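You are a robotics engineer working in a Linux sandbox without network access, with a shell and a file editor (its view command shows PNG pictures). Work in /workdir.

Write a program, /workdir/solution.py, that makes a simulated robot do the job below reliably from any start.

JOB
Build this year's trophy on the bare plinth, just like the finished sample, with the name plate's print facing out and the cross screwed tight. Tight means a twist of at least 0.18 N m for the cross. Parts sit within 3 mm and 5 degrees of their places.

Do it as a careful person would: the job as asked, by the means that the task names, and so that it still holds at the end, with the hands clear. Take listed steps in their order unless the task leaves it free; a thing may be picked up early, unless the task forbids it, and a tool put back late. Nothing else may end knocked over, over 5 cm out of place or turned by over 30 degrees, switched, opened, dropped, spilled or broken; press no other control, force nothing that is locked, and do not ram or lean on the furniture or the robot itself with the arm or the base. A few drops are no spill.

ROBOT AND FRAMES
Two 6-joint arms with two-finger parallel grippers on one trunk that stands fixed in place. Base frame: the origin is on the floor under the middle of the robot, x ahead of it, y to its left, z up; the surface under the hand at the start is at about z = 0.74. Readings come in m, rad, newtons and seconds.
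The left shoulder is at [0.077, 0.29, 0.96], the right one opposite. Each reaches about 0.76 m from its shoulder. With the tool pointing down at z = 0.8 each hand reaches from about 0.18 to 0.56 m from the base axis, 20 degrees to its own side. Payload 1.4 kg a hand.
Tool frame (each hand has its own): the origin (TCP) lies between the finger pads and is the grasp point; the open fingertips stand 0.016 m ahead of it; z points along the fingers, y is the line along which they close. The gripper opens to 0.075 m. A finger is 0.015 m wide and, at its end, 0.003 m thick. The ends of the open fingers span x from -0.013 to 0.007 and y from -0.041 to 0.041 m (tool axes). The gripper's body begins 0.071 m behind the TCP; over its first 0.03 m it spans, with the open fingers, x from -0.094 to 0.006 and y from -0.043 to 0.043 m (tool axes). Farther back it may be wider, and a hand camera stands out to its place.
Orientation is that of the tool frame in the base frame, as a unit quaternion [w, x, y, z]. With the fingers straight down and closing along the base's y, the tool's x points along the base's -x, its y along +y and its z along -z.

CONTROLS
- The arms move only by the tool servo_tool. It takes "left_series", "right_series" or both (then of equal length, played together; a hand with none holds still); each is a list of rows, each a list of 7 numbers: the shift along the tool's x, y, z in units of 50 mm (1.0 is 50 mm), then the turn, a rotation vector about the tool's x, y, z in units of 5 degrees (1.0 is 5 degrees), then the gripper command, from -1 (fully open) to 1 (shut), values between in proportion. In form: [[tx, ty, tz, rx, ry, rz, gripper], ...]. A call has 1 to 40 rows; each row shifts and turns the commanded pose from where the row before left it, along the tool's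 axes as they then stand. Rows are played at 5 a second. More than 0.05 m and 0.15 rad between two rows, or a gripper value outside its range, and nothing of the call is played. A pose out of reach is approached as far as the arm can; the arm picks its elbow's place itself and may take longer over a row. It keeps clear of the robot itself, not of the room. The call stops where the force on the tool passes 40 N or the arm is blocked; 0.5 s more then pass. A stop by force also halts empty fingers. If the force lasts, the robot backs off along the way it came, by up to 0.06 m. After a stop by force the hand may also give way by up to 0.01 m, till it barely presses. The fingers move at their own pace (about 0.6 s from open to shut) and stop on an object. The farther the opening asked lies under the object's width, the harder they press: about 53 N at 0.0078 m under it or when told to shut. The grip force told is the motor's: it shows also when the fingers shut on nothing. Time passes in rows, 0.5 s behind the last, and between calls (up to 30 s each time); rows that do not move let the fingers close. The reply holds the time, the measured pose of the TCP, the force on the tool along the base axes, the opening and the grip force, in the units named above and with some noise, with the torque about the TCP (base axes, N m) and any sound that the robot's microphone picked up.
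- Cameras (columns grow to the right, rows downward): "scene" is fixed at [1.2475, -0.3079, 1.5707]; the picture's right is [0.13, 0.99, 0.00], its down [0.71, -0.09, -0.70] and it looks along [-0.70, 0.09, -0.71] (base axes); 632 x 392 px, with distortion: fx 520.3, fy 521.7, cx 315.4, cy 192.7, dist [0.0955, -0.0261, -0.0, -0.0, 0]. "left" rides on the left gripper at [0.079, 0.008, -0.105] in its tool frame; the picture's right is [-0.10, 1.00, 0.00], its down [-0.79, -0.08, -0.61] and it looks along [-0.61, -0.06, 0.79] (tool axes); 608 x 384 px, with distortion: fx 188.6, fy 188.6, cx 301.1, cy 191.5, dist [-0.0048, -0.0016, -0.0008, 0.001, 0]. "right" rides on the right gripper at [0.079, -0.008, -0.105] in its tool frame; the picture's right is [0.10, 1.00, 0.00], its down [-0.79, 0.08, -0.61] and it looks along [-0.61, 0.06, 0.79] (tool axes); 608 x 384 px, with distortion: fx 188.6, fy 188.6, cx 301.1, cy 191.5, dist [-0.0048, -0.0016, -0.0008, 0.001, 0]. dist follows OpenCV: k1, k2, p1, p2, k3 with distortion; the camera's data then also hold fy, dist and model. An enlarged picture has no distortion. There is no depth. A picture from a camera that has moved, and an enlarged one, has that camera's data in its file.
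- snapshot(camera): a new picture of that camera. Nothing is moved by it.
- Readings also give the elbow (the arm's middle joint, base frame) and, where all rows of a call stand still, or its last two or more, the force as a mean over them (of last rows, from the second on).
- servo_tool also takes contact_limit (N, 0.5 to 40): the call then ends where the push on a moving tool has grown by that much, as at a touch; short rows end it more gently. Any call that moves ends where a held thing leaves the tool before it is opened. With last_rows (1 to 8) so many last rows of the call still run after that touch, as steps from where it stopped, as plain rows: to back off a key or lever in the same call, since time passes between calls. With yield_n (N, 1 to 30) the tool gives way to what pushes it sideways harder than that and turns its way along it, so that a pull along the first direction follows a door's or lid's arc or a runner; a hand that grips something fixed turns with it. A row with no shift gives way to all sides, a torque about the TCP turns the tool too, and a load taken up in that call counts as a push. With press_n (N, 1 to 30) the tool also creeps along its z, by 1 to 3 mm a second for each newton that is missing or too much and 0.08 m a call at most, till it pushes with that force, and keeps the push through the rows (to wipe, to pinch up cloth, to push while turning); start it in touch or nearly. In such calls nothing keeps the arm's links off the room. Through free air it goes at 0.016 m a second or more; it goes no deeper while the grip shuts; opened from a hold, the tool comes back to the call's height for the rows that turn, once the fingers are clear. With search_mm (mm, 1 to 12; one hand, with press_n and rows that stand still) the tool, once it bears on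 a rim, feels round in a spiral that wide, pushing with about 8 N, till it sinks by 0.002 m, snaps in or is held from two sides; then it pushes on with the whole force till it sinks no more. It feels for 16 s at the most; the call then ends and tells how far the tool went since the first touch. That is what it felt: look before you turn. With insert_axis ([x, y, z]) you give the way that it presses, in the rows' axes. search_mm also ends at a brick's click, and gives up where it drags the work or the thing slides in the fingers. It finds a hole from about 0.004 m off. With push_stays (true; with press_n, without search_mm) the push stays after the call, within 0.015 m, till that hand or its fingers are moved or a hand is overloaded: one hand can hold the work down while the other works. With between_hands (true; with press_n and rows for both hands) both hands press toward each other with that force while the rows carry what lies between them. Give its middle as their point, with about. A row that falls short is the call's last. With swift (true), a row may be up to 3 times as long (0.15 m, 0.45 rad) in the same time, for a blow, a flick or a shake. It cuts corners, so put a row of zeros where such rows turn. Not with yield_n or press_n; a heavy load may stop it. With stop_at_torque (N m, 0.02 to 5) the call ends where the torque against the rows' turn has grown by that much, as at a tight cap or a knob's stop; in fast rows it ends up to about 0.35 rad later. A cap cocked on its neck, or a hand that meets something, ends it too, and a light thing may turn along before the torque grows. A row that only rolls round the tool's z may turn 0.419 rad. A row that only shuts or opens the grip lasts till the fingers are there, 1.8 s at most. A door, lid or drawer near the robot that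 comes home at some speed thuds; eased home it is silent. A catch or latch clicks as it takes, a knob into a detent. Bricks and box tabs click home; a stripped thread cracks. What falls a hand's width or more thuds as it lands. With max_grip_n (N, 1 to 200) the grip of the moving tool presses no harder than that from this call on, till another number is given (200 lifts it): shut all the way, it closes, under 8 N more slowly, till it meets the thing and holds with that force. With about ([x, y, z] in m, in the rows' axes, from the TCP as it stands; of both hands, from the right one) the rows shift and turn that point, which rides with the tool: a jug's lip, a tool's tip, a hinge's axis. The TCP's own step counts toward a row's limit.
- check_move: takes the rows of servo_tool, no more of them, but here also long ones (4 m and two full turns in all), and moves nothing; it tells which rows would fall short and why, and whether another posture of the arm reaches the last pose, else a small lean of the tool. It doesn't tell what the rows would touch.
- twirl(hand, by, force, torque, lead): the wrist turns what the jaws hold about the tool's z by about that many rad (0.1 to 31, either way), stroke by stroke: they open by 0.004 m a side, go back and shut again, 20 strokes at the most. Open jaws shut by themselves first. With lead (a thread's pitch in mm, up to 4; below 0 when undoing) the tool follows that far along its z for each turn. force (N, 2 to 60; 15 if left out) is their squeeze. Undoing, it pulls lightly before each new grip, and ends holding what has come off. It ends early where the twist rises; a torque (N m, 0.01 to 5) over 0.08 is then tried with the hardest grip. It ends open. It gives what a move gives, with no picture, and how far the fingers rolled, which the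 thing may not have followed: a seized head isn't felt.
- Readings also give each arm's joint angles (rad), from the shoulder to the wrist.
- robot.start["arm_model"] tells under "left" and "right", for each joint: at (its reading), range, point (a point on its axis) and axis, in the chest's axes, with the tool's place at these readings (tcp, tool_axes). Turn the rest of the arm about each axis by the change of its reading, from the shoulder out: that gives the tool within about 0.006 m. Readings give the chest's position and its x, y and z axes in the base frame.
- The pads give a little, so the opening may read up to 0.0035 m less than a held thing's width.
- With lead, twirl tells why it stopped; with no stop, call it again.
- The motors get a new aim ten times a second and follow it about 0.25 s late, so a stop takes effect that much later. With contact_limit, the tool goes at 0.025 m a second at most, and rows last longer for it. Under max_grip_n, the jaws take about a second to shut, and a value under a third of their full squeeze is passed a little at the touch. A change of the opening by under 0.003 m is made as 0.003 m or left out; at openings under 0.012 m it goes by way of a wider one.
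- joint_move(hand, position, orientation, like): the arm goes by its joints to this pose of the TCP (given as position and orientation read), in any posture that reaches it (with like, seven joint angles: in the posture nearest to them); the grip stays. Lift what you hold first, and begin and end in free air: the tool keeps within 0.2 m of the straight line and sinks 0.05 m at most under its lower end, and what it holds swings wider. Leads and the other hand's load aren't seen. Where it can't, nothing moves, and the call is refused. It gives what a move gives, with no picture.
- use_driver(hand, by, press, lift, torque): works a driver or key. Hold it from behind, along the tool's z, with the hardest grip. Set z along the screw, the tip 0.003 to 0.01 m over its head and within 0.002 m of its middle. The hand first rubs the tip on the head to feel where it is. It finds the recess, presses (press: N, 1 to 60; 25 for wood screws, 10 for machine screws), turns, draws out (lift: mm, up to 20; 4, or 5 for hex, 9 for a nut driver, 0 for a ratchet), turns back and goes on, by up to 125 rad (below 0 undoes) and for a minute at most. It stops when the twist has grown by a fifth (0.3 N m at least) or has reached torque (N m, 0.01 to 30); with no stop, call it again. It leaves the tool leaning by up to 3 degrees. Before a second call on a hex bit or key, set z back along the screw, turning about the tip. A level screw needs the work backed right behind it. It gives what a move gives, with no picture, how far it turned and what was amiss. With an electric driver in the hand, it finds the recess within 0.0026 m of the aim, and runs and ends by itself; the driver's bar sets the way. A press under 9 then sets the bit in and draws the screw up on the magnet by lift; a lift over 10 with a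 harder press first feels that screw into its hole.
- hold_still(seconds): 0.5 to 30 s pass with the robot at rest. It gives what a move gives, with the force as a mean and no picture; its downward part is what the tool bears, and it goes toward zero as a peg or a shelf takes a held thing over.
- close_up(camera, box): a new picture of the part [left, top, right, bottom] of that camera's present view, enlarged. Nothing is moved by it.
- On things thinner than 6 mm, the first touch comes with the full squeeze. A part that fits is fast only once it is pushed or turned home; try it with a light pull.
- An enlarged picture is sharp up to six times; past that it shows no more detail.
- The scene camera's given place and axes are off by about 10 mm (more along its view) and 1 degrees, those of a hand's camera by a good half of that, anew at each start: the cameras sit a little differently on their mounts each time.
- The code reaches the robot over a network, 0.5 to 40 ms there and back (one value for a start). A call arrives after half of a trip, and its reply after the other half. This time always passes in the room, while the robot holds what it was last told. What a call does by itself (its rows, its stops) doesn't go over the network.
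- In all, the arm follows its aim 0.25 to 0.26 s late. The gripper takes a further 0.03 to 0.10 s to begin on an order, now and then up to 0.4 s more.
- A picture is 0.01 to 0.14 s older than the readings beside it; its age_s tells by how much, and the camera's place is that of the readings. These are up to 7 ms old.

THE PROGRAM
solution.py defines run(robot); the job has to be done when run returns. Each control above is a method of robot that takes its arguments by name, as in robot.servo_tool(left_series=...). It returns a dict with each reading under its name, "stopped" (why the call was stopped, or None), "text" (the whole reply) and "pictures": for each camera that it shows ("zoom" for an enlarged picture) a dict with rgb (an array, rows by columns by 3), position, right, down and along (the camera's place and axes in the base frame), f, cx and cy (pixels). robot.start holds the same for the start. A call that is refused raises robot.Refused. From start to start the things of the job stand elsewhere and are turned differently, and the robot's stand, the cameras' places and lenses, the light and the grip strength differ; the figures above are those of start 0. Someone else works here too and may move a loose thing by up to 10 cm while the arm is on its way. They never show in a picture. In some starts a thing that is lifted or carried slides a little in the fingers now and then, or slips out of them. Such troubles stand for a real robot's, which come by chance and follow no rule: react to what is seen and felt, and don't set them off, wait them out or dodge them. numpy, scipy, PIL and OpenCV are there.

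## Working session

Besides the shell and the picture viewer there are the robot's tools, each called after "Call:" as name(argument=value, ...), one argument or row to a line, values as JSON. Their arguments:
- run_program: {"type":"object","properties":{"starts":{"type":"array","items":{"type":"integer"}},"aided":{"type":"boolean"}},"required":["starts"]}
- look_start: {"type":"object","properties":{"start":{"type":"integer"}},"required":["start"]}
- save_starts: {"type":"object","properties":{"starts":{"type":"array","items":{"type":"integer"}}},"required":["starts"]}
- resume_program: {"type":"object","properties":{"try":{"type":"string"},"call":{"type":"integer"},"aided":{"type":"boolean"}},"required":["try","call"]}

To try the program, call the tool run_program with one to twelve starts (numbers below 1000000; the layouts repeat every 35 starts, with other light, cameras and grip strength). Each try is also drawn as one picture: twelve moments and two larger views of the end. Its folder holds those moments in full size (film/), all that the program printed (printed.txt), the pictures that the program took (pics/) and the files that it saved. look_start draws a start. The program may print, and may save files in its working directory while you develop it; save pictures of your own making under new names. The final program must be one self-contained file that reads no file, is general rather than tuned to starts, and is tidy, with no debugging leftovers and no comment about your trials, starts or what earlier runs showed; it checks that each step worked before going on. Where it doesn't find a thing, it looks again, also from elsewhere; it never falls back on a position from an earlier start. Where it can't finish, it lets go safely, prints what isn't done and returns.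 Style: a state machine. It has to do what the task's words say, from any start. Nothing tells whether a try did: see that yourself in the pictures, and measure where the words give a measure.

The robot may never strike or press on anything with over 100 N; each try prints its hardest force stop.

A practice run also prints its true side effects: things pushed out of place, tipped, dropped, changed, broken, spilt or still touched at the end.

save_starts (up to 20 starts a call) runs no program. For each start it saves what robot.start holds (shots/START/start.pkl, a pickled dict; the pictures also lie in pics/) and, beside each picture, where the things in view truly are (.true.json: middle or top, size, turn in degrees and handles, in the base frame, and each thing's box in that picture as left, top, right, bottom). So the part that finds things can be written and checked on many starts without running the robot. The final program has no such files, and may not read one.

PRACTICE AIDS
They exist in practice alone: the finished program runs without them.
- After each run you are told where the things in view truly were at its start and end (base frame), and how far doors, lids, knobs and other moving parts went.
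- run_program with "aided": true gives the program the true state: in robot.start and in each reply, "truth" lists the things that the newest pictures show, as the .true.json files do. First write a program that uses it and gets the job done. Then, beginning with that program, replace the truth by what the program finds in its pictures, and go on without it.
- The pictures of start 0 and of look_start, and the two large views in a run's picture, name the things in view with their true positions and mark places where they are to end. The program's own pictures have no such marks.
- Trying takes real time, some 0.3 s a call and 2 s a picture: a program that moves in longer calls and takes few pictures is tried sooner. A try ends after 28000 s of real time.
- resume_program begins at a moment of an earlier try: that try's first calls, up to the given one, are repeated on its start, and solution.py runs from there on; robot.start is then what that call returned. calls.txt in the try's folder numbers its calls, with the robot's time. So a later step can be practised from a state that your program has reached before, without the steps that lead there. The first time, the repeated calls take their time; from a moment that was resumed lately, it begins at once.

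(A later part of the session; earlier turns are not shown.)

```bash
cd /workdir && cat dev/i_job.py
```

```text
# ---------------------------------------------------------------- the job

CARRYING_GRIP, HARDEST_GRIP = 30, 200       # newtons
HOLDING_DOWN = 22                           # newtons on the plinth while the cross is turned
TIGHT = 0.3                                 # N m as read, well above what the job asks
HOVER = 6 * MM                              # things are aligned this far above their way in
PATIENCE = 14                               # troubles with one thing before the job is given up


class State(Enum):
    CALIBRATE = auto()
    SURVEY = auto()
    CHOOSE = auto()
    PICK = auto()
    ROUTE = auto()
    SET_DOWN = auto()
    INSERT_PLATE = auto()
    THREAD = auto()
    START_CROSS = auto()
    VERIFY = auto()
    TIGHTEN = auto()
    INSPECT = auto()
    RECOVER = auto()
    FINISH = auto()
    DONE = auto()


class Job:
    """The state machine. Each state is a method that returns the next state or raises Trouble."""

    def __init__(self, robot):
        self.robot = robot
        self.arms = [Arm(robot, side) for side in ("left", "right")]
        self.arms[0].other, self.arms[1].other = self.arms[::-1]
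        self.bench = Bench()
        self.lookout = Lookout(self.arms, self.bench)
        self.state = State.CALIBRATE
        self.name = None            # the thing that is being worked on
        self.arm = self.arms[0]     # the arm that works on it
        self.hold = None            # its pose in that hand, while it is held
        self.width = 0.0            # the opening with which it was taken
        self.last_place = None      # its pose when it was last known
        self.engaged = False        # it is on the rod or in the slot, though still held
        self.unsure = False         # it has left the hand and has not been seen since
        self.seen_plinth = None     # the plinth's pose as that arm reckons places
        self.tight = False
        self.faults = []            # the things that the last inspection did not find in place
        self.picks, self.troubles = Counter(), Counter()

    def run(self):
        while self.state is not State.DONE:
            checkpoint(self, self.state.name + '_' + str(self.name))
            note('==', self.state.name, self.name)
            try:
                self.state = getattr(self, self.state.name.lower())()
            except (Trouble, self.robot.Refused) as trouble:
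                print("Trouble in %s: %s" % (self.state.name, trouble))
                note('TROUBLE',trouble)
                self.troubles[self.name] += 1
                self.state = State.RECOVER if self.troubles[self.name] < PATIENCE + 3 else State.FINISH

    @property
    def held(self):
        """The pose of the thing in the hand."""
        return self.arm.tool @ self.hold

    @property
    def hopeless(self):
        return max(self.troubles[self.name], self.picks[self.name]) >= PATIENCE

    # -------- finding

    def calibrate(self):
        self.lookout.calibrate()
        return State.SURVEY

    def survey(self):
        self.lookout.survey(list(SHAPES))
        return State.CHOOSE

    def choose(self):
        bench = self.bench
        name = next((name for name in SHAPES if name not in bench.built), None)
        if self.hopeless and (name is None or name == self.name):
            return State.FINISH
        if name is None:
            return State.INSPECT if self.tight else State.TIGHTEN
        if name != self.name:
            self.name, self.last_place = name, None
        if name not in bench.loose:
            self.lookout.survey([name], bench.last_seen.get(name, bench.plinth)[:3, 3])
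        if name not in bench.loose:
            self.unsure = self.last_place is not None
            raise Trouble("the %s was not found" % name)
        return State.PICK

    # -------- taking and leaving

    def pick(self):
        bench, name = self.bench, self.name
        frame, self.last_place = bench.loose[name], None
        self.picks[name] += 1
        grasps = plan_grasps(self.arms, bench, name, frame)
        if not grasps:
            del bench.loose[name]
            raise Trouble("no hand can get at the %s" % name)
        grasp = min(grasps, key=lambda grasp: grasp.cost + self.troubles[name] * self.lookout.random.random())
        self.arm = arm = grasp.arm

        def sighted_grasp(shift, yaw):
            seen = self.lookout.measure(arm, name, bench.loose[name], shift, looseness(name, frame, yaw))
            if seen is not None:
                bench.enter(name, followed(bench.loose[name], seen, AT_REST[name].middle))
            return bench.loose[name] @ inverse(grasp.hold), seen is not None

        tool = frame @ inverse(grasp.hold)
        note('pick',name,arm.side,lean_of(tool)/DEG,heading_of(tool)/DEG,grasp.cost,grasp.opening)
        self.lookout.rest(arm.other, bench.obstacles())
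        arm.set_opening(grasp.opening)
        arm.go(arm.posture(shifted(tool, APPROACH * UP)), bench.obstacles())
        self.lookout.scan(arm)
        if bench.loose.get(name) is not frame or arm.clearance(arm.posture(tool), bench.things([name]), alone=True)[0] < 0.002:
            return State.CHOOSE
        tool, seen = sighted_grasp(0.012, 0.06)
        if not seen and arm.sees(arm.joints, apply(frame, SHAPES[name].corners), bench.things([name])).all():
            del bench.loose[name]
            self.lookout.scan(arm)
            raise Trouble("the %s is not where it was" % name)
        if not workable(arm, [tool], (0, APPROACH), 0.02)[0]:
            return State.CHOOSE
        arm.glide([shifted(tool, lift * UP) for lift in (0.034, 0.004)])
        tool, _ = sighted_grasp(0.003, 0.03)
        note('settle',arm.settle(tool, gauge_of((0.0012, 0.0012, 0.0008)), PAD_POINT))
        arm.set_opening(0, max_grip_n=CARRYING_GRIP)
        frame = bench.loose.pop(name)
        hold, self.width = inverse(arm.tool) @ frame, arm.opening
        across = apply(hold, SHAPES[name].points)[:, 1]
        note('closed',arm.opening/MM,np.ptp(across)/MM)
        if not 0.001 < arm.opening < np.ptp(across) + 0.003:
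            raise Trouble("the fingers did not close on the %s" % name)
        self.hold, arm.weight = shifted(hold, (0, -(across.min() + across.max()) / 2, 0)), SHAPES[name].weight
        if name == "name plate":
            bench.loose["holder"], bench.holder_empty = frame, True
        arm.glide([shifted(arm.tool, APPROACH * UP)])
        return State.ROUTE

    def check_hold(self):
        """Measures how the thing sits in the fingers."""
        arm, shape = self.arm, SHAPES[self.name]
        for shift, swing in ((0.003, 0), (0.008, 0), (0.008, 0.2), (0.008, -0.2), (0.008, 0.45), (0.008, -0.45)):
            slid = pose(turn([0, swing, 0]), PAD_POINT) @ pose(None, -PAD_POINT) @ self.hold
            seen = self.lookout.measure(arm, self.name, arm.tool @ slid, shift, 13 * shift, 1.1)
            if seen is not None:
                self.hold = inverse(arm.tool) @ seen
                arm.load = np.c_[apply(self.hold, shape.middle)[None], np.linalg.norm(shape.points - shape.middle, axis=1).max()]
                return
        raise Trouble("the %s is not seen in the hand" % self.name)

    def route(self):
        """Decides what is to be done with the thing in the hand."""
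        self.check_hold()
        if self.name == "name plate":
            return State.INSERT_PLATE
        if not deliverable(self.arm, self.bench, self.name, self.hold[None], self.width)[0]:
            return State.SET_DOWN
        return State.THREAD if self.name in STACK else State.START_CROSS

    def release(self):
        self.last_place = self.bench.last_seen[self.name] = self.held
        self.hold, self.engaged, self.unsure = None, False, True
        self.arm.load, self.arm.weight = None, 0.0
        self.arm.set_opening(self.width + 0.016)

    def set_down(self):
        """Leaves the thing on free table, where it can be taken better."""
        arm, bench, name = self.arm, self.bench, self.name
        frame = plan_relay(arm, bench, name, self.hold, bench.last_seen[name])
        tool = frame @ inverse(self.hold)
        note('relay',frame[:3,3],lean_of(tool)/DEG,heading_of(tool)/DEG)
        self.lookout.rest(arm.other, bench.obstacles())
        arm.go(arm.posture(shifted(tool, APPROACH * UP)), bench.obstacles())
        with suppress(Trouble):
            self.check_hold()
        arm.glide([shifted(frame @ inverse(self.hold), -0.004 * UP)], 0.006)
        self.release()
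        self.unsure = False
        arm.glide([shifted(arm.tool, APPROACH * UP)])
        self.lookout.scan(arm)
        return State.CHOOSE

    def enter(self, sight, tolerances, yaw, depth):
        """Aligns the held thing over its way in and lowers it by the shoulder alone, the arm's one exact move.

        sight tells the thing's pose at the way in and its height above that. Returns what it tells afterwards.
        """
        arm = self.arm
        for _ in range(9):
            goal, height = sight()
            entry = arm.posture(goal @ inverse(self.hold))
            way = arm.linkage.jacobian(entry, goal[:3, 3])[:3, 1]
            shoulder, gauge = np.eye(6)[1] / way[2], gauge_of((*tolerances, 0.002), yaw, way)
            hover = arm.linkage.forward(entry + HOVER * shoulder)
            miss = gauge @ np.r_[(hover @ self.hold - self.held)[:3, 3], turn_vector(hover[:3, :3] @ arm.tool[:3, :3].T)]
            if np.linalg.norm(miss[:2]) < 1.4 and np.abs(miss[2:]).max() < 1.8:
                arm.move(arm.joints - (height + depth) * shoulder, 0.003)
                return sight()
            note('settle',arm.settle(hover, gauge, self.hold[:3, 3]))
        raise Trouble("the %s did not come to rest over its place" % self.name)

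    # -------- the name plate

    def sight_slot(self, shift=0.003):
        """The plate's pose at the slot's mouth, as the carrying arm reckons places, and how far it is above that.

        Close to the brass rim the plate's edges are unclear, so its hold is renewed only higher up.
        """
        arm, into, plinth = self.arm, inverse(self.arm.camera), self.seen_plinth
        view = arm.look(np.vstack([apply(plinth, PLINTH_POINTS), apply(self.held, PLATE.corners)]), 1.1)
        height = apply(inverse(plinth), self.held[:3, 3])[2]
        foot = [apply(into @ self.held, block((-2, 2), (-36, 36), (-1, max(1, -height / MM))))] if height < 0.005 else []
        plate = fit_thing(view, PLATE, into @ self.held, 0.002, 0.02, arm.finger_covers() + foot)
        slot = fit_plinth(view, into @ plinth, shift, 0.015, arm.finger_covers() + [apply(plate.frame, PLATE.points)])
        note('slot',plate.support,slot.support,'miss',(twist(inverse(slot.frame @ pose(None, (SLOT_X, 0, 0))) @ plate.frame)/MM).round(1),'hold',(twist(inverse(into@self.held)@plate.frame)/MM).round(1),fit=(PLATE.pieces,plate.frame),f2=(PLINTH_FACE,slot.frame),f3=(SLOT_RIM,slot.frame),f4=(SLOT,slot.frame))
        if plate.support < 0.5 or slot.support < 0.6:
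            self.bench.plinth_lost = slot.support < 0.6
            raise Trouble("the name plate or its slot was not found in the picture")
        if not foot:
            self.hold = arm.mount @ plate.frame
        self.seen_plinth = arm.camera @ slot.frame
        return self.seen_plinth @ pose(None, (SLOT_X, 0, 0)), (inverse(slot.frame) @ plate.frame)[2, 3]

    def insert_plate(self):
        """Stands the plate in its slot. Where it lands on the rim instead, it is lifted and aligned anew."""
        arm, bench = self.arm, self.bench
        self.lookout.rest(arm.other, bench.obstacles())
        arm.load, self.seen_plinth = None, bench.plinth
        arm.go(arm.posture(bench.plinth @ pose(None, (SLOT_X, 0, 0.04)) @ inverse(self.hold)), bench.obstacles())
        self.check_hold()
        mouth, height = self.sight_slot(0.008)
        for _ in range(5):
            arm.glide([shifted(mouth @ inverse(self.hold), 0.012 * UP)], free=True)
            mouth, height = self.enter(self.sight_slot, (0.0005, 0.0006), 0.007, 0.003)
            arm.glide([shifted(mouth @ inverse(self.hold), -(SLOT_DEPTH + 0.003) * UP)], 0.002)
            mouth, height = self.sight_slot()
            if height < -SLOT_DEPTH / 2:
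                break
        else:
            raise Trouble("the name plate did not go into its slot")
        self.release()
        arm.glide([shifted(arm.tool, APPROACH * UP)])
        peek(self,'name plate')
        return State.VERIFY

    # -------- the rod

    def sight_rod(self, seen_plinth):
        """Where the rod's tip is, as the carrying arm reckons places, and how far the held part's foot is above it.

        Each camera tells how far the part is from the rod across its line of sight; the two look from different sides.
        """
        arm, watcher, shape, bench = self.arm, self.arm.other, SHAPES[self.name], self.bench
        lowest = STACK_HEIGHTS.get(self.name, STACK_HEIGHTS["neck"])
        region = np.vstack([apply(self.held, shape.corners), apply(bench.plinth, max(lowest, 0.12) * UP)])
        planes, text = [], ''
        for looker in (arm, watcher):
            view, into = looker.look(region, 1.3), inverse(looker.camera)
            covers = [apply(into @ arm.tool, piece) for piece in fingers(arm.opening)] + looker.finger_covers()
            fit = fit_thing(view, shape, into @ self.held, 0.002 if looker is arm else 0.006, 0.03, covers)
            covers += [apply(fit.frame, shape.points)]
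            plinth, doubt = (seen_plinth, 0.003) if looker is watcher else (into @ bench.plinth, 0.008)
            rod = fit_rod(view, plinth, lowest, doubt, covers) if self.name in STACK else fit_tip(view, plinth, doubt, covers)
            normal = unit(np.cross(rod.frame[:3, 2], rod.frame[:3, 3]))
            note(fit=(shape.pieces,fit.frame),fit2=(ROD if self.name in STACK else ROD_TIP,rod.frame));text+='%.2f %.2f %s '%(fit.support,rod.support,(twist(inverse(into@self.held)@fit.frame)/MM).round(0))
            if fit.support < 0.5 or rod.support < 0.35:
                note(text)
                raise Trouble("the %s or the rod was not found in the %s picture" % (self.name, looker.side))
            planes.append(np.r_[looker.camera[:3, :3] @ normal, normal @ fit.frame[:3, 3], normal @ fit.frame[:3, 2]])
            if looker is arm:
                self.hold = arm.mount @ fit.frame
        planes = np.array(planes)
        offset, tilt = np.linalg.solve(planes[:, :2], planes[:, 3:]).T
        ray, eye = inverse(seen_plinth)[:3, :3] @ fit.frame[:3, 3], inverse(seen_plinth)[:3, 3]
        height = eye[2] + ray[2] * ((offset - eye[:2]) @ ray[:2]) / (ray[:2] @ ray[:2]) - ROD_LENGTH
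        note('sight',(offset/MM).round(1),height/MM,'tilt',(tilt/DEG).round(1),text)
        return pose(turn([tilt[1], -tilt[0], 0]) @ self.held[:3, :3], self.held[:3, 3] - np.r_[offset, height]), height

    def headings_at_tip(self, asides):
        """Those of the headings, counted from straight out, with which the arm can hold its part over the rod's tip."""
        tip = self.bench.plinth @ pose(None, ROD_LENGTH * UP)
        headings = outward_of(self.arm, tip) + np.asarray(asides)
        fine = workable(self.arm, [carrying(tip, self.hold, heading) for heading in headings], (0.04, 0, -0.01))
        return headings[fine] if fine.any() else np.array([outward_of(self.arm, tip)])

    def put_on_tip(self, headings, depth):
        """Brings the held part over the rod and, watched by the other arm, down on it."""
        arm, bench = self.arm, self.bench
        tip, heading = bench.plinth @ pose(None, ROD_LENGTH * UP), headings[self.troubles[self.name] % min(3, len(headings))]
        self.lookout.rest(arm.other, bench.obstacles())
        arm.go(arm.posture(shifted(carrying(tip, self.hold, heading), 0.04 * UP)), bench.obstacles())
        self.check_hold()
        tool = carrying(tip, self.hold, heading)
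        postures = arm.posture(np.array([shifted(tool, lift * UP) for lift in (0.02, 0.06, -0.04, -0.1)]))
        seen_plinth = self.lookout.watch(arm.other, heading, postures[arm.linkage.slack(postures) > 0])
        arm.glide([shifted(tool, 0.016 * UP)], free=True)
        return self.enter(lambda: self.sight_rod(seen_plinth), (0.0005, 0.0005), 0.02, depth)

    def back_off(self):
        self.arm.glide([shifted(self.arm.tool, 0.015 * UP - 0.04 * level(heading_of(self.arm.tool)))])

    def thread(self):
        arm, bench, name = self.arm, self.bench, self.name
        tip, height = self.put_on_tip(self.headings_at_tip((0, 0.2, -0.2)), 0.008)
        if height > -0.003:
            raise Trouble("the %s did not go on the rod" % name)
        self.engaged, arm.load = True, None
        depths = np.arange(height, STACK_HEIGHTS[name] - ROD_LENGTH, -0.002)
        postures = arm.posture(np.array([shifted(tip, depth * UP) for depth in depths]).reshape(-1, 4, 4) @ inverse(self.hold))
        free = (arm.linkage.slack(postures) > 0.03) & (arm.clearance(postures, bench.obstacles(STACK)) > 0.002)
        count = int(np.argmin(np.r_[free, False]))
        if count:
            note('lower to',depths[count-1]/MM,'of',depths[-1]/MM)
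            arm.move(postures[:count], 0.006)
        self.release()
        self.back_off()
        return State.VERIFY

    def in_place(self, arm, plinth, name):
        """Does this arm see the thing in its place? Until it is tight, the cross may still stand high."""
        yaw = bearing(self.bench.last_seen[name][:3, 0]) - bearing(self.bench.plinth[:3, 0]) if name == "cross" else 0.0
        miss = self.lookout.misplacement(arm, plinth, name, yaw)
        if miss is None:
            return False
        rise = 0.009 if name == "cross" and not self.tight else 0.0025
        return np.linalg.norm(miss[:2]) < 0.005 and -0.003 < miss[2] < rise and np.linalg.norm(miss[3:5]) < 0.12

    def verify(self):
        """Looks whether the thing that has left the hand is in its place; if not, looks again from the front."""
        bench, name, lookout = self.bench, self.name, self.lookout
        arm = self.arm if name == "name plate" else self.arm.other
        bench.built = [other for other in bench.built if other != name] + [name]
        fine = False
        if arm.sees(arm.joints, apply(bench.plinth, PLINTH_POINTS)).mean() > 0.6:
            with suppress(Trouble):
                fine = self.in_place(arm, lookout.measure_plinth(arm), name)
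        if not (fine or any(self.in_place(each, lookout.face_trophy(each), name) for each in (arm, arm.other))):
            bench.built.remove(name)
            self.unsure = False
            raise Trouble("the %s is not in its place" % name)
        self.unsure = False
        return State.CHOOSE

    # -------- the cross

    def screwing(self, cross, hold, start, end):
        """The postures that turn the held cross between two headings and follow its thread."""
        return self.arm.posture(np.array([carrying(shifted(cross, THREAD_PITCH * (heading - start) / (2 * np.pi) * UP), hold, heading)
                                          for heading in np.linspace(start, end, 2 + int(abs(end - start) / (4 * DEG)))[1:]]))

    def start_cross(self):
        """Sets the cross on the rod's thread and gives it a first turn."""
        arm, bench = self.arm, self.bench
        headings = self.headings_at_tip(np.arange(30, -41, -10) * DEG)
        tip, height = self.put_on_tip(headings, 0.006)
        if height > -0.001:
            raise Trouble("the cross did not go on the rod")
        self.engaged = True
        self.lookout.rest(arm.other, bench.obstacles())
        note('first yaw',bearing(self.held[:3,0])/DEG,bearing(bench.plinth[:3,0])/DEG);peek(self,'cross')
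        arm.move(self.screwing(shifted(tip, (height - 0.0015) * UP), self.hold, heading_of(arm.tool), headings[-1]), 0.006)
        self.release()
        self.back_off()
        peek(self,'cross')
        return State.VERIFY

    def hold_down(self, arm, sweep):
        bench = self.bench
        tool = plan_hold_down(arm, bench, sweep)
        arm.set_opening(0.0, max_grip_n=CARRYING_GRIP)
        arm.go(arm.posture(shifted(tool, APPROACH * UP)), bench.obstacles())
        tool = shifted(tool, (arm.camera @ self.lookout.measure_plinth(arm) - bench.plinth)[:3, 3])
        arm.glide([shifted(tool, 0.003 * UP)])
        arm.glide([shifted(tool, -0.002 * UP)], 0.004)
        arm.press(FINGER_CORNERS[0], -HOLDING_DOWN * UP)
        note('pressed',(arm.tool-tool)[:3,3]/MM,arm.force)

    def find_cross(self, cross, shift):
        seen = self.lookout.measure(self.arm, "cross", cross, shift, (0.01, 0.01, 0.1))
        if seen is None:
            self.unsure = True
            raise Trouble("the cross is not seen on the rod")
        return followed(cross, seen, CROSS.middle)

    def stroke(self, cross, first, last, lean):
        """Grips the cross by its square top and turns it until the hand has the last heading or the cross is tight."""
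        arm = self.arm
        count=arm.settle(turning_grip(cross, first, lean), gauge_of((0.001, 0.001, 0.0009)), PAD_POINT)
        arm.set_opening(0, max_grip_n=HARDEST_GRIP)
        width, hold, first = arm.opening, inverse(arm.tool) @ cross, heading_of(arm.tool)
        if not 0.007 < width < 0.012:
            raise Trouble("the fingers did not close on the top of the cross")
        marks, log = np.linspace(first, last, 2 + int(abs(first - last) / (20 * DEG))), []
        for start, end in zip(marks, marks[1:]):
            arm.follow(self.screwing(shifted(cross, THREAD_PITCH * (start - first) / (2 * np.pi) * UP), hold, start, end), 0.006)
            self.bench.last_seen["cross"] = followed(cross, arm.tool @ hold, CROSS.middle)
            log.append((arm.twist, (arm.opening - width) / MM))
            self.tight = arm.twist > 1.5 * TIGHT or arm.twist > TIGHT and arm.opening > width + 0.0005
            if self.tight:
                break
        note('stroke',count,first/DEG,heading_of(arm.tool)/DEG,width/MM,np.array(log).T.ravel(),(cross[2,3]-self.bench.plinth[2,3])/MM)
        arm.play([arm.easy_aim])
        arm.set_opening(POST_OPENING)

    def tighten(self):
        """Turns the cross a quarter turn at a time, while the other hand holds the plinth down."""
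        bench = self.bench
        cross = standing(*apply(bench.plinth, (ROD_LENGTH - 0.004) * UP), bearing(bench.last_seen["cross"][:3, 0]))
        arm, lean, headings = plan_strokes(self.arms, bench, cross)
        self.arm = arm
        self.lookout.rest(arm.other, bench.obstacles())
        arm.set_opening(POST_OPENING)
        arm.go(arm.posture(turning_grip(cross, headings.mean(), lean, 0.03)), bench.obstacles())
        cross = self.find_cross(cross, 0.008)
        self.hold_down(arm.other, arm.posture(np.array([turning_grip(cross, heading, lean) for heading in headings[::5]])))
        arm.glide([turning_grip(cross, headings.mean(), lean, 0.004)])
        for count in range(34):
            first = headings[-1] - (headings[-1] - bearing(cross[:3, 0])) % (90 * DEG)
            arm.move(arm.posture(np.array([turning_grip(cross, heading, lean, 0.004)
                                           for heading in np.linspace(heading_of(arm.tool), first, 20)])), 0.02, free=True)
            cross = self.find_cross(cross, 0.003)
            self.stroke(cross, first + wrap(4 * (bearing(cross[:3, 0]) - first)) / 4, headings[0], lean)
            cross = bench.last_seen["cross"]
            if self.tight: peek(self,'cross')
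            if self.tight:
                break
        else:
            raise Trouble("the cross turns without getting tight")
        for each in (arm, arm.other):
            each.glide([shifted(each.tool, APPROACH * UP)])
        return State.INSPECT

    # -------- ending

    def inspect(self):
        """Looks at the plate, the top of the stack and the cross, and from a second side at whatever seems amiss."""
        self.faults = ["name plate", "crown", "cross"]
        for arm in self.arms:
            if self.faults:
                plinth = self.lookout.face_trophy(arm)
                self.faults = [name for name in self.faults if not self.in_place(arm, plinth, name)]
        if "cross" in self.faults:
            self.tight = False
            raise Trouble("the cross is not down on the crown")
        return State.FINISH

    def recover(self):
        """Frees both hands and decides where to take the work up again."""
        if self.troubles[self.name] > STOP_AFTER: return State.DONE
        peek(self,self.name)
        arm, bench = self.arm, self.bench
        if self.hold is not None and (self.engaged or arm.opening < 0.5 * self.width):
            self.release()
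        if self.hold is None:
            arm.set_opening(max(arm.opening + 0.01, 0.04))
        for each in (arm, arm.other):
            if workable(each, [each.tool], (0.03,), 0.0)[0]:
                each.glide([shifted(each.tool, 0.03 * UP)], free=True)
        if bench.plinth is None:
            return State.CALIBRATE
        if bench.plinth_lost:
            self.lookout.find_plinth_again()
        if self.hold is None:
            return State.VERIFY if self.unsure and not self.hopeless else State.CHOOSE
        return State.SET_DOWN if self.hopeless or self.troubles[self.name] % 4 == 3 and self.name != "name plate" else State.ROUTE

    def finish(self):
        """Lets go of anything that is still held, as low as it can, takes the hands away and tells what is not done."""
        if self.hold is not None:
            with suppress(Trouble, self.robot.Refused):
                height = apply(self.held, SHAPES[self.name].points)[:, 2].min() - self.bench.table
                self.arm.glide([shifted(self.arm.tool, -height * UP)], 0.006)
            with suppress(self.robot.Refused):
                self.release()
        for arm in self.arms:
            with suppress(Trouble, self.robot.Refused):
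                self.lookout.rest(arm, self.bench.obstacles())
        undone = ["the %s is not in its place" % name for name in SHAPES if name not in self.bench.built or name in self.faults]
        undone += [] if self.tight else ["the cross is not screwed tight"]
        print("Not done: " + "; ".join(undone) if undone else "The trophy is built and its cross is tight.")
        return State.DONE
```

```bash
cd /workdir && cat dev/a_geo.py dev/b_shapes.py dev/c_view.py
```

```text
from collections import Counter, namedtuple
from contextlib import suppress
from enum import Enum, auto
from functools import cached_property

import cv2
import numpy as np
from scipy.optimize import least_squares
from scipy.spatial import ConvexHull
from scipy.spatial.distance import cdist
from scipy.spatial.transform import Rotation

MM = 0.001
DEG = np.pi / 180
UP = np.array([0.0, 0.0, 1.0])


# ---------------------------------------------------------------- geometry

def turn(vector):
    """Rotation matrix of a rotation vector."""
    return cv2.Rodrigues(np.asarray(vector, float))[0]


def turn_vector(matrix):
    return Rotation.from_matrix(matrix).as_rotvec()


def pose(rotation=None, position=(0, 0, 0)):
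    result = np.eye(4)
    if rotation is not None:
        result[:3, :3] = rotation
    result[:3, 3] = position
    return result


def standing(x, y, z, yaw=0.0):
    return pose(turn([0, 0, yaw]), (x, y, z))


def inverse(frame):
    return pose(frame[:3, :3].T, -frame[:3, :3].T @ frame[:3, 3])


def apply(frame, points):
    return np.asarray(points, float) @ frame[:3, :3].T + frame[:3, 3]


def shifted(frame, shift):
    moved = np.array(frame, float)
    moved[..., :3, 3] += shift
    return moved


def unit(vector):
    return np.asarray(vector, float) / np.linalg.norm(vector)


def wrap(angle):
    return (angle + np.pi) % (2 * np.pi) - np.pi


def angle_between(a, b):
    return float(np.arccos(np.clip(unit(a) @ unit(b), -1, 1)))


def bearing(vector):
    return float(np.arctan2(vector[1], vector[0]))


def level(heading):
    return np.array([np.cos(heading), np.sin(heading), 0.0])


def leaning(heading, lean):
    """Tool axes with a level closing line and the fingers leaning from straight down toward the heading."""
    return turn([0, 0, heading]) @ turn([0, -lean, 0]) @ np.diag([-1.0, 1.0, -1.0])


def circle(radius, height, count=40):
    angles = np.arange(count) * 2 * np.pi / count
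    return np.c_[radius * np.cos(angles), radius * np.sin(angles), np.full(count, height)]


def block(xs, ys, zs):
    return np.array([[x, y, z] for x in xs for y in ys for z in zs]) * MM


def lathe(profile):
    """Convex slices of a turned shape, from (radius, height) pairs in mm."""
    return [np.vstack([circle(*a), circle(*b)]) * MM for a, b in zip(profile, profile[1:]) if b[1] > a[1]]


# ---------------------------------------------------------------- the things, in mm

class Shape:
    """A thing's convex pieces in its own frame, with z along its upright axis and the origin at its foot."""

    def __init__(self, pieces, material, details=()):
        self.pieces, self.material, self.details = pieces, material, list(details)
        self.points = np.vstack(pieces)
        low, high = self.points.min(0), self.points.max(0)
        self.corners = block(*np.c_[low, high] / MM)
        self.middle, self.radius, self.height = (low + high) / 2, high[0], high[2]
        self.weight = sum(ConvexHull(piece).volume for piece in pieces) * (2600 if material == "white" else 8000) * 9.8


class TurnedPart(Shape):
    """A part with a hole for the rod. It is pinched from a height upward, where its side is straight."""

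    def __init__(self, material, pinch, profile):
        super().__init__(lathe(profile), material, [circle(4.3, profile[-1][1]) * MM])
        self.pinch = pinch * MM
        self.width = 2 * max(radius for radius, height in profile if height >= pinch) * MM


def ring(radius):
    return TurnedPart("brass", 2.5, [(radius - 1.5, 0), (radius, 1), (radius, 9), (radius - 1.5, 10)])


def bevelled(xs, ys, zs, by=0.45):
    inner = [(low + by, high - by) for low, high in (xs, ys, zs)]
    return np.vstack([block(xs, inner[1], inner[2]), block(inner[0], ys, inner[2]), block(inner[0], inner[1], zs)])


STACK = {
    "round foot": TurnedPart("white", 2.5, [(27.5, 0), (29, 1), (29, 9), (25.5, 9), (25.5, 13), (24, 14)]),
    "large ring": ring(23),
    "cone": TurnedPart("white", 18, [(20, 0), (20, 3), (18.3, 7), (16.55, 11), (15.4, 15), (14.5, 19), (14.5, 26)]),
    "medium ring": ring(17),
    "stem": TurnedPart("white", 23, [(13, 0), (12.55, 3), (11.4, 9), (10.5, 15), (9.85, 21), (9.5, 27), (9.55, 34)]),
    "small ring": ring(12),
    "collar": TurnedPart("white", 3, [(15, 0), (18, 2), (18, 10), (10, 13)]),
    "neck": TurnedPart("brass", 5, [(8.5, 0), (8.5, 15)]),
    "crown": TurnedPart("white", 13, [(11.55, 0), (12.55, 4), (14, 9), (17.5, 16), (17.5, 24), (14.5, 27), (8, 31)]),
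}
CROSS = Shape(lathe([(9, 0), (9, 10), (6.8, 11.5)]) + [bevelled((-4.85, 4.85), (-4.9, 4.9), (9, 39.85)),
                                                        bevelled((-14.85, 14.85), (-4.85, 4.85), (21.1, 30.85))], "brass")
PLATE = Shape([bevelled((-1.5, 1.5), (-35, 35), (0, 34), 0.2)], "brass")        # its print faces along -x
PLATE_TOP = bevelled((-1.5, 1.5), (-35, 35), (9, 34), 0.2)                      # what a slot leaves in view
SHAPES = {"name plate": PLATE, **STACK, "cross": CROSS}                         # in the order of the work
HOLDER = block((-18, 18), (-45, 45), (-3, 9))
AT_REST = {**SHAPES, "name plate": Shape([HOLDER, PLATE_TOP], "yellow", [PLATE_TOP]), "holder": Shape([HOLDER], "yellow")}

# The plinth's frame: origin on its top face at the rod, x away from the slot.
PLINTH_HEIGHT, ROD_LENGTH, ROD_RADIUS, SLOT_X = 30 * MM, 169 * MM, 3.77 * MM, -60.17 * MM
PLINTH_BLOCK = [block((-73, 57), (-60, 60), (-29, 0))]
PLINTH_FACE = [np.vstack([block((-72.4, 56.4), (-59.4, 59.4), (0,)), block((-73, 57), (-60, 60), (-0.43,))])]
SLOT_RIM = [block((-64.77, -55.56), (-38.17, 38.17), (0, 0.01))]
SLOT = [block((-62.29, -58.05), (-35.9, 35.9), (0, 0.01))]
ROD = lathe([(3.77, 0), (3.77, 163)])
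ROD_TIP = lathe([(3.86, 163), (3.86, 166.5), (3.1, 168.9)])
PLINTH_POINTS = block((-73, -8, 57), (-60, 0, 60), (0,))
STACK_HEIGHTS = dict(zip(STACK, np.cumsum([0.0] + [part.height for part in STACK.values()])))
SLOT_DEPTH = 9 * MM
CROSS_SEAT = 162 * MM       # height of the screwed-on cross above the plinth
THREAD_PITCH = 1.25 * MM
CROSS_TILT = 98 * DEG       # the cross lies on the rim of its foot and on its top


def goal_on_plinth(name):
    if name == "name plate":
        return pose(None, (SLOT_X, 0, -SLOT_DEPTH))
    return pose(None, (0, 0, CROSS_SEAT if name == "cross" else STACK_HEIGHTS[name]))


def placed(name):
    """A thing's pieces in their place on the plinth."""
    return [apply(goal_on_plinth(name), piece) for piece in SHAPES[name].pieces]


def resting(shape, rotation):
    """The pose in which a turned shape touches a level plane, with its middle over the origin."""
    return pose(rotation, -np.r_[rotation[:2] @ shape.middle, np.min(shape.points @ rotation[2])])


def rests(name):
    """The poses in which a thing may lie at the origin of a level plane."""
    if name in STACK:
        rotations = [np.eye(3)]
    elif name == "cross":
        rotations = [turn(yaw * UP) @ turn([CROSS_TILT, 0, 0]) for yaw in np.arange(0, 360, 12) * DEG]
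    else:
        rotations = [turn(yaw * UP) for yaw in np.arange(-90, 90, 10) * DEG]
    return [resting(AT_REST[name], rotation) for rotation in rotations]


FINGER_SECTIONS = [(16, -4.1, 2.8), (1.8, -16.8, 5.25), (-11.3, -24.6, 7.55), (-35, -38.3, 17.3), (-71, -60, 30)]


def fingers(opening):
    """Convex pieces of both fingers in the tool's frame, from sections of (z, least x, thickness)."""
    half = opening / MM / 2
    return [np.vstack([block((low, 7), (side * half, side * (half + thick)), (z,)) for z, low, thick in pair])
            for pair in zip(FINGER_SECTIONS, FINGER_SECTIONS[1:]) for side in (-1, 1)]


# ---------------------------------------------------------------- pictures

class View:
    """An enlarged (distortion-free) picture, its lens and its material maps."""

    def __init__(self, picture, camera=None, table_colour=None):
        self.camera = camera
        self.rgb = picture["rgb"].astype(np.float32)
        self.height, self.width = self.rgb.shape[:2]
        self.focal = picture["f"]
        self.centre = np.array([picture["cx"], picture["cy"]])
        logs = np.log(cv2.GaussianBlur(self.rgb, (0, 0), 0.9) + 6.0)
        green, blue, light = logs[..., 1] - logs[..., 0], logs[..., 2] - logs[..., 1], logs[..., 1]
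        reddish = (green < -0.42) & (blue > -0.5) & (logs[..., 0] > 3.7)
        if reddish.mean() > 0.15 or table_colour is None:
            table_colour = [float(np.median(m[reddish])) for m in (green, blue, light)] if reddish.any() \
                else [-0.68, -0.12, 4.2]
        self.table_colour = table_colour
        green, blue, light = (m - c for m, c in zip((green, blue, light), table_colour))
        brass, yellow = ramp(-blue, 0.25, 0.55), ramp(-blue, 0.14, 0.26)
        grey = ramp(green, 0.17, 0.37) * (1 - brass)
        bright = ramp(light, 0.15, 0.45)
        self.maps = {"brass": brass, "yellow": yellow, "grey": grey, "white": grey * ramp(light, 0.0, 0.3),
                     "dark": np.maximum(grey * (1 - bright), ramp(-light, 0.45, 0.8)),
                     "table": (1 - yellow) * (1 - grey)}

    @cached_property
    def over_table(self):
        """The convex outline of the table's top, which parts things at its edge from the floor beyond."""
        mask = np.zeros((self.height, self.width), np.uint8)
        top = cv2.findNonZero(np.uint8(grown(grown(self.maps["table"] > 0.8, -3), 2)))
        return (mask if top is None else cv2.fillConvexPoly(mask, cv2.convexHull(top), 1)) > 0

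    def project(self, points):
        return points[..., :2] / np.maximum(points[..., 2:], 0.005) * self.focal + self.centre

    def ray(self, pixel):
        return np.r_[(np.asarray(pixel) - self.centre) / self.focal, 1.0]

    def on_plane(self, pixel, height):
        """Where the ray through a pixel meets a level plane; far away if it does not."""
        ray = self.camera[:3, :3] @ self.ray(pixel)
        return self.camera[:3, 3] + ray * (height - self.camera[2, 3]) / min(ray[2], -0.02)

    def contains(self, pixels, margin=0.0):
        return np.all((pixels > margin) & (pixels < [self.width - 1 - margin, self.height - 1 - margin]), axis=-1)

    def across(self, image, pixels, normals, offsets):
        """Samples of an image along the normals through the pixels."""
        at = (pixels[:, None] + offsets[None, :, None] * normals[:, None]).astype(np.float32)
        return cv2.remap(image, at[..., 0], at[..., 1], cv2.INTER_LINEAR, borderMode=cv2.BORDER_REPLICATE)

    def material_edges(self, pixels, normals, material, reach):
        """Offsets at which a material ends along each normal, and how clearly it does."""
        band = int(np.clip(reach // 2, 2, 6))
        offsets = np.arange(-reach - band, reach + band) + 0.5
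        sums = np.cumsum(np.pad(self.across(self.maps[material], pixels, normals, offsets), ((0, 0), (1, 0))), 1)
        step = (2 * sums[:, band:-band] - sums[:, :-2 * band] - sums[:, 2 * band:]) / band
        places = np.arange(-reach, reach + 1)
        best = np.argmax(step * (1 - 0.3 * np.abs(places) / reach), 1)
        return places[best].astype(float), step[np.arange(len(best)), best]

    def colour_edges(self, pixels, normals, reach):
        """Sub-pixel offsets of the strongest colour step along each normal, and its clarity."""
        offsets = np.arange(-reach - 2, reach + 2.01, 0.5)
        colours = self.across(self.rgb, pixels, normals, offsets)
        smooth = (colours[:, :-2] + colours[:, 1:-1] + colours[:, 2:]) / 3
        step = np.linalg.norm(smooth[:, 4:] - smooth[:, :-4], axis=2)
        places = offsets[3:-3]
        best = 1 + np.argmax((step * (1 - 0.4 * np.abs(places) / reach))[:, 1:-1], 1)
        before, peak, after = (step[np.arange(len(best)), best + k] for k in (-1, 0, 1))
        fraction = np.clip((before - after) / np.minimum(2 * (before - 2 * peak + after), -1e-3), -1, 1)
        return places[best] + 0.5 * fraction, np.clip((peak - 4) / 16, 0, 1)


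def ramp(values, low, high):
    return np.clip((values - low) / (high - low), 0, 1).astype(np.float32)


def hull_of(view, points):
    """Indices and pixels of the convex outline of camera-frame points, with its outward normals."""
    pixels = view.project(points)
    order = cv2.convexHull(pixels.astype(np.float32), returnPoints=False, clockwise=False).ravel()
    sides = np.roll(pixels[order], -1, 0) - pixels[order]
    lengths = np.maximum(np.linalg.norm(sides, axis=1), 1e-9)
    return order, pixels[order], np.c_[sides[:, 1], -sides[:, 0]] / lengths[:, None], lengths


def within(hull, pixels, margin=0.0):
    _, corners, normals, _ = hull
    return np.all(pixels @ normals.T - np.sum(corners * normals, 1) < margin, axis=1)


def outline(view, pieces, frame, covers=(), spacing=3.0):
    """Points on the visible silhouette of a union of convex pieces (in their own frame) and their normals.

    frame takes the pieces into the camera's frame; covers are pieces that hide them, already in that frame.
    """
    hulls = [hull_of(view, apply(frame, piece)) for piece in pieces]
    points, normals, owners = [], [], []
    for index, (piece, (order, _, outward, lengths)) in enumerate(zip(pieces, hulls)):
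        ends = np.cumsum(lengths)
        at = np.arange(0.5, ends[-1], max(spacing, ends[-1] / 600))
        side = np.searchsorted(ends, at)
        share = (1 - (ends[side] - at) / lengths[side])[:, None]
        points.append(piece[order[side]] * (1 - share) + piece[np.roll(order, -1)[side]] * share)
        normals.append(outward[side])
        owners.append(np.full(len(at), index))
    points, normals, owners = np.vstack(points), np.vstack(normals), np.concatenate(owners)
    pixels = view.project(apply(frame, points))
    keep = view.contains(pixels, 3)
    for index, hull in enumerate(hulls):
        keep &= (owners == index) | ~within(hull, pixels + 0.3 * normals)
    for cover in covers:
        keep &= ~within(hull_of(view, cover), pixels, 2 + view.focal * 0.004)
    return points[keep], normals[keep]


def blobs(mask, least):
    """The mask of each connected patch that has at least so many pixels."""
    count, labels, stats, _ = cv2.connectedComponentsWithStats(mask.astype(np.uint8))
    return [labels == index for index in range(1, count) if stats[index, cv2.CC_STAT_AREA] >= least]


def grown(mask, by):
    size = 2 * abs(by) + 1
    return (cv2.dilate if by > 0 else cv2.erode)(mask.astype(np.uint8), np.ones((size, size), np.uint8)) > 0


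def centroid(mask):
    moments = cv2.moments(mask.astype(np.uint8))
    return np.array([moments["m10"], moments["m01"]]) / max(moments["m00"], 1)


def silhouette(view, pieces, frame):
    mask = np.zeros((view.height, view.width), np.uint8)
    for piece in pieces:
        corners = np.clip(hull_of(view, apply(frame, piece))[1], -4000, 4000)
        cv2.fillConvexPoly(mask, np.round(corners * 8).astype(np.int32), 1, shift=3)
    return mask > 0


def sighted(view, features, frame, angle):
    """Swings a guessed pose about the camera, by at most an angle, to where its outline best meets its material.

    Returns how well it meets there, and that pose.
    """
    reach = int(np.clip(angle * view.focal, 4, 400))
    step = max(1, reach // 40)
    shifts = np.arange(-(reach // step), reach // step + 1)
    total = np.zeros((len(shifts), len(shifts)))
    for pieces, material in features:
        small = cv2.resize(view.maps[material], None, fx=1 / step, fy=1 / step, interpolation=cv2.INTER_AREA)
        margin = len(shifts) // 2
        mask = np.zeros(np.array(small.shape) + 2 * margin, np.uint8)
        for piece in pieces:
            corners = np.clip(hull_of(view, apply(frame, piece))[1] / step + margin, -4000, 4000)
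            cv2.fillConvexPoly(mask, np.round(corners * 8).astype(np.int32), 1, shift=3)
        ring = np.ones((7, 7), np.uint8)
        inner, outer = mask - cv2.erode(mask, ring), cv2.dilate(mask, ring) - mask
        template = (inner / max(inner.sum(), 1) - outer / max(outer.sum(), 1)).astype(np.float32)
        total += cv2.matchTemplate(np.pad(small - 0.5, 2 * margin), template, cv2.TM_CCORR)
    total *= 1 - 0.25 * np.hypot(*np.meshgrid(shifts, shifts)) * step / reach
    row, column = np.unravel_index(np.argmax(total), total.shape)
    middle = np.clip(view.project(apply(frame, np.vstack(features[0][0]).mean(0))), 0, [view.width, view.height])
    before, after = unit(view.ray(middle)), unit(view.ray(middle + step * shifts[[column, row]]))
    return total.max() / len(features), pose(turn(np.cross(before, after))) @ frame


class Fit:
    """A shape's pose in the camera's frame, fitted to the edges in one or more views from one place.

    features: (view, convex pieces, material or None, covers) for each outline that is to be matched.
    spread: how far the guess may be off, along and about the shape's own axes.
    """

    def __init__(self, features, guess, spread, reaches=(24, 12, 6, -3, -2)):
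        self.frame, self.support, self.error = guess, 0.0, np.inf
        self.covariance = np.diag(np.square(spread))
        change = np.zeros(6)
        for reach in reaches:
            matches = [self.match(*feature, reach) for feature in features]
            if sum(np.count_nonzero(match[-1] > 0.3) for match in matches) < 12:
                self.support = 0.0
                return
            for _ in range(4):
                slopes, misses, weights = (np.concatenate(part) for part in
                                           zip(*(self.linearise(*match) for match in matches)))
                scale = max(0.6, abs(reach) / 4)
                trust = weights / (1 + (misses / scale) ** 2) ** 2 / (2.5 * scale) ** 2
                information = (slopes.T * trust) @ slopes + np.diag(1 / np.square(spread))
                change += np.linalg.solve(information, (slopes.T * trust) @ misses - change / np.square(spread))
                self.frame = guess @ pose(turn(change[3:]), change[:3])
        self.covariance = np.linalg.inv(information)
        close = (np.abs(misses) < 1.2) & (weights > 0.3)
        self.support = float(close.mean())
        self.error = float(np.sqrt(np.mean(misses[close] ** 2))) if close.any() else np.inf

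    def match(self, view, pieces, material, covers, reach):
        """Positive reaches look for the end of the material, negative ones for the exact colour step."""
        points, normals = outline(view, pieces, self.frame, covers)
        pixels = view.project(apply(self.frame, points))
        if not len(points):
            offsets = weights = np.zeros(0)
        elif reach > 0 and material:
            offsets, weights = view.material_edges(pixels, normals, material, reach)
            weights = np.where(weights > 0.3, weights, 0.0)
        else:
            offsets, weights = view.colour_edges(pixels, normals, abs(reach))
        return view, points, normals, pixels + offsets[:, None] * normals, weights

    def linearise(self, view, points, normals, targets, weights):
        seen = apply(self.frame, points)
        depth = np.maximum(seen[:, 2:], 0.005)
        along = view.focal / depth * np.c_[normals, -np.sum(normals * seen[:, :2], 1) / depth[:, 0]]
        along = along @ self.frame[:3, :3]
        return np.c_[along, np.cross(points, along)], np.sum((targets - view.project(seen)) * normals, 1), weights
```

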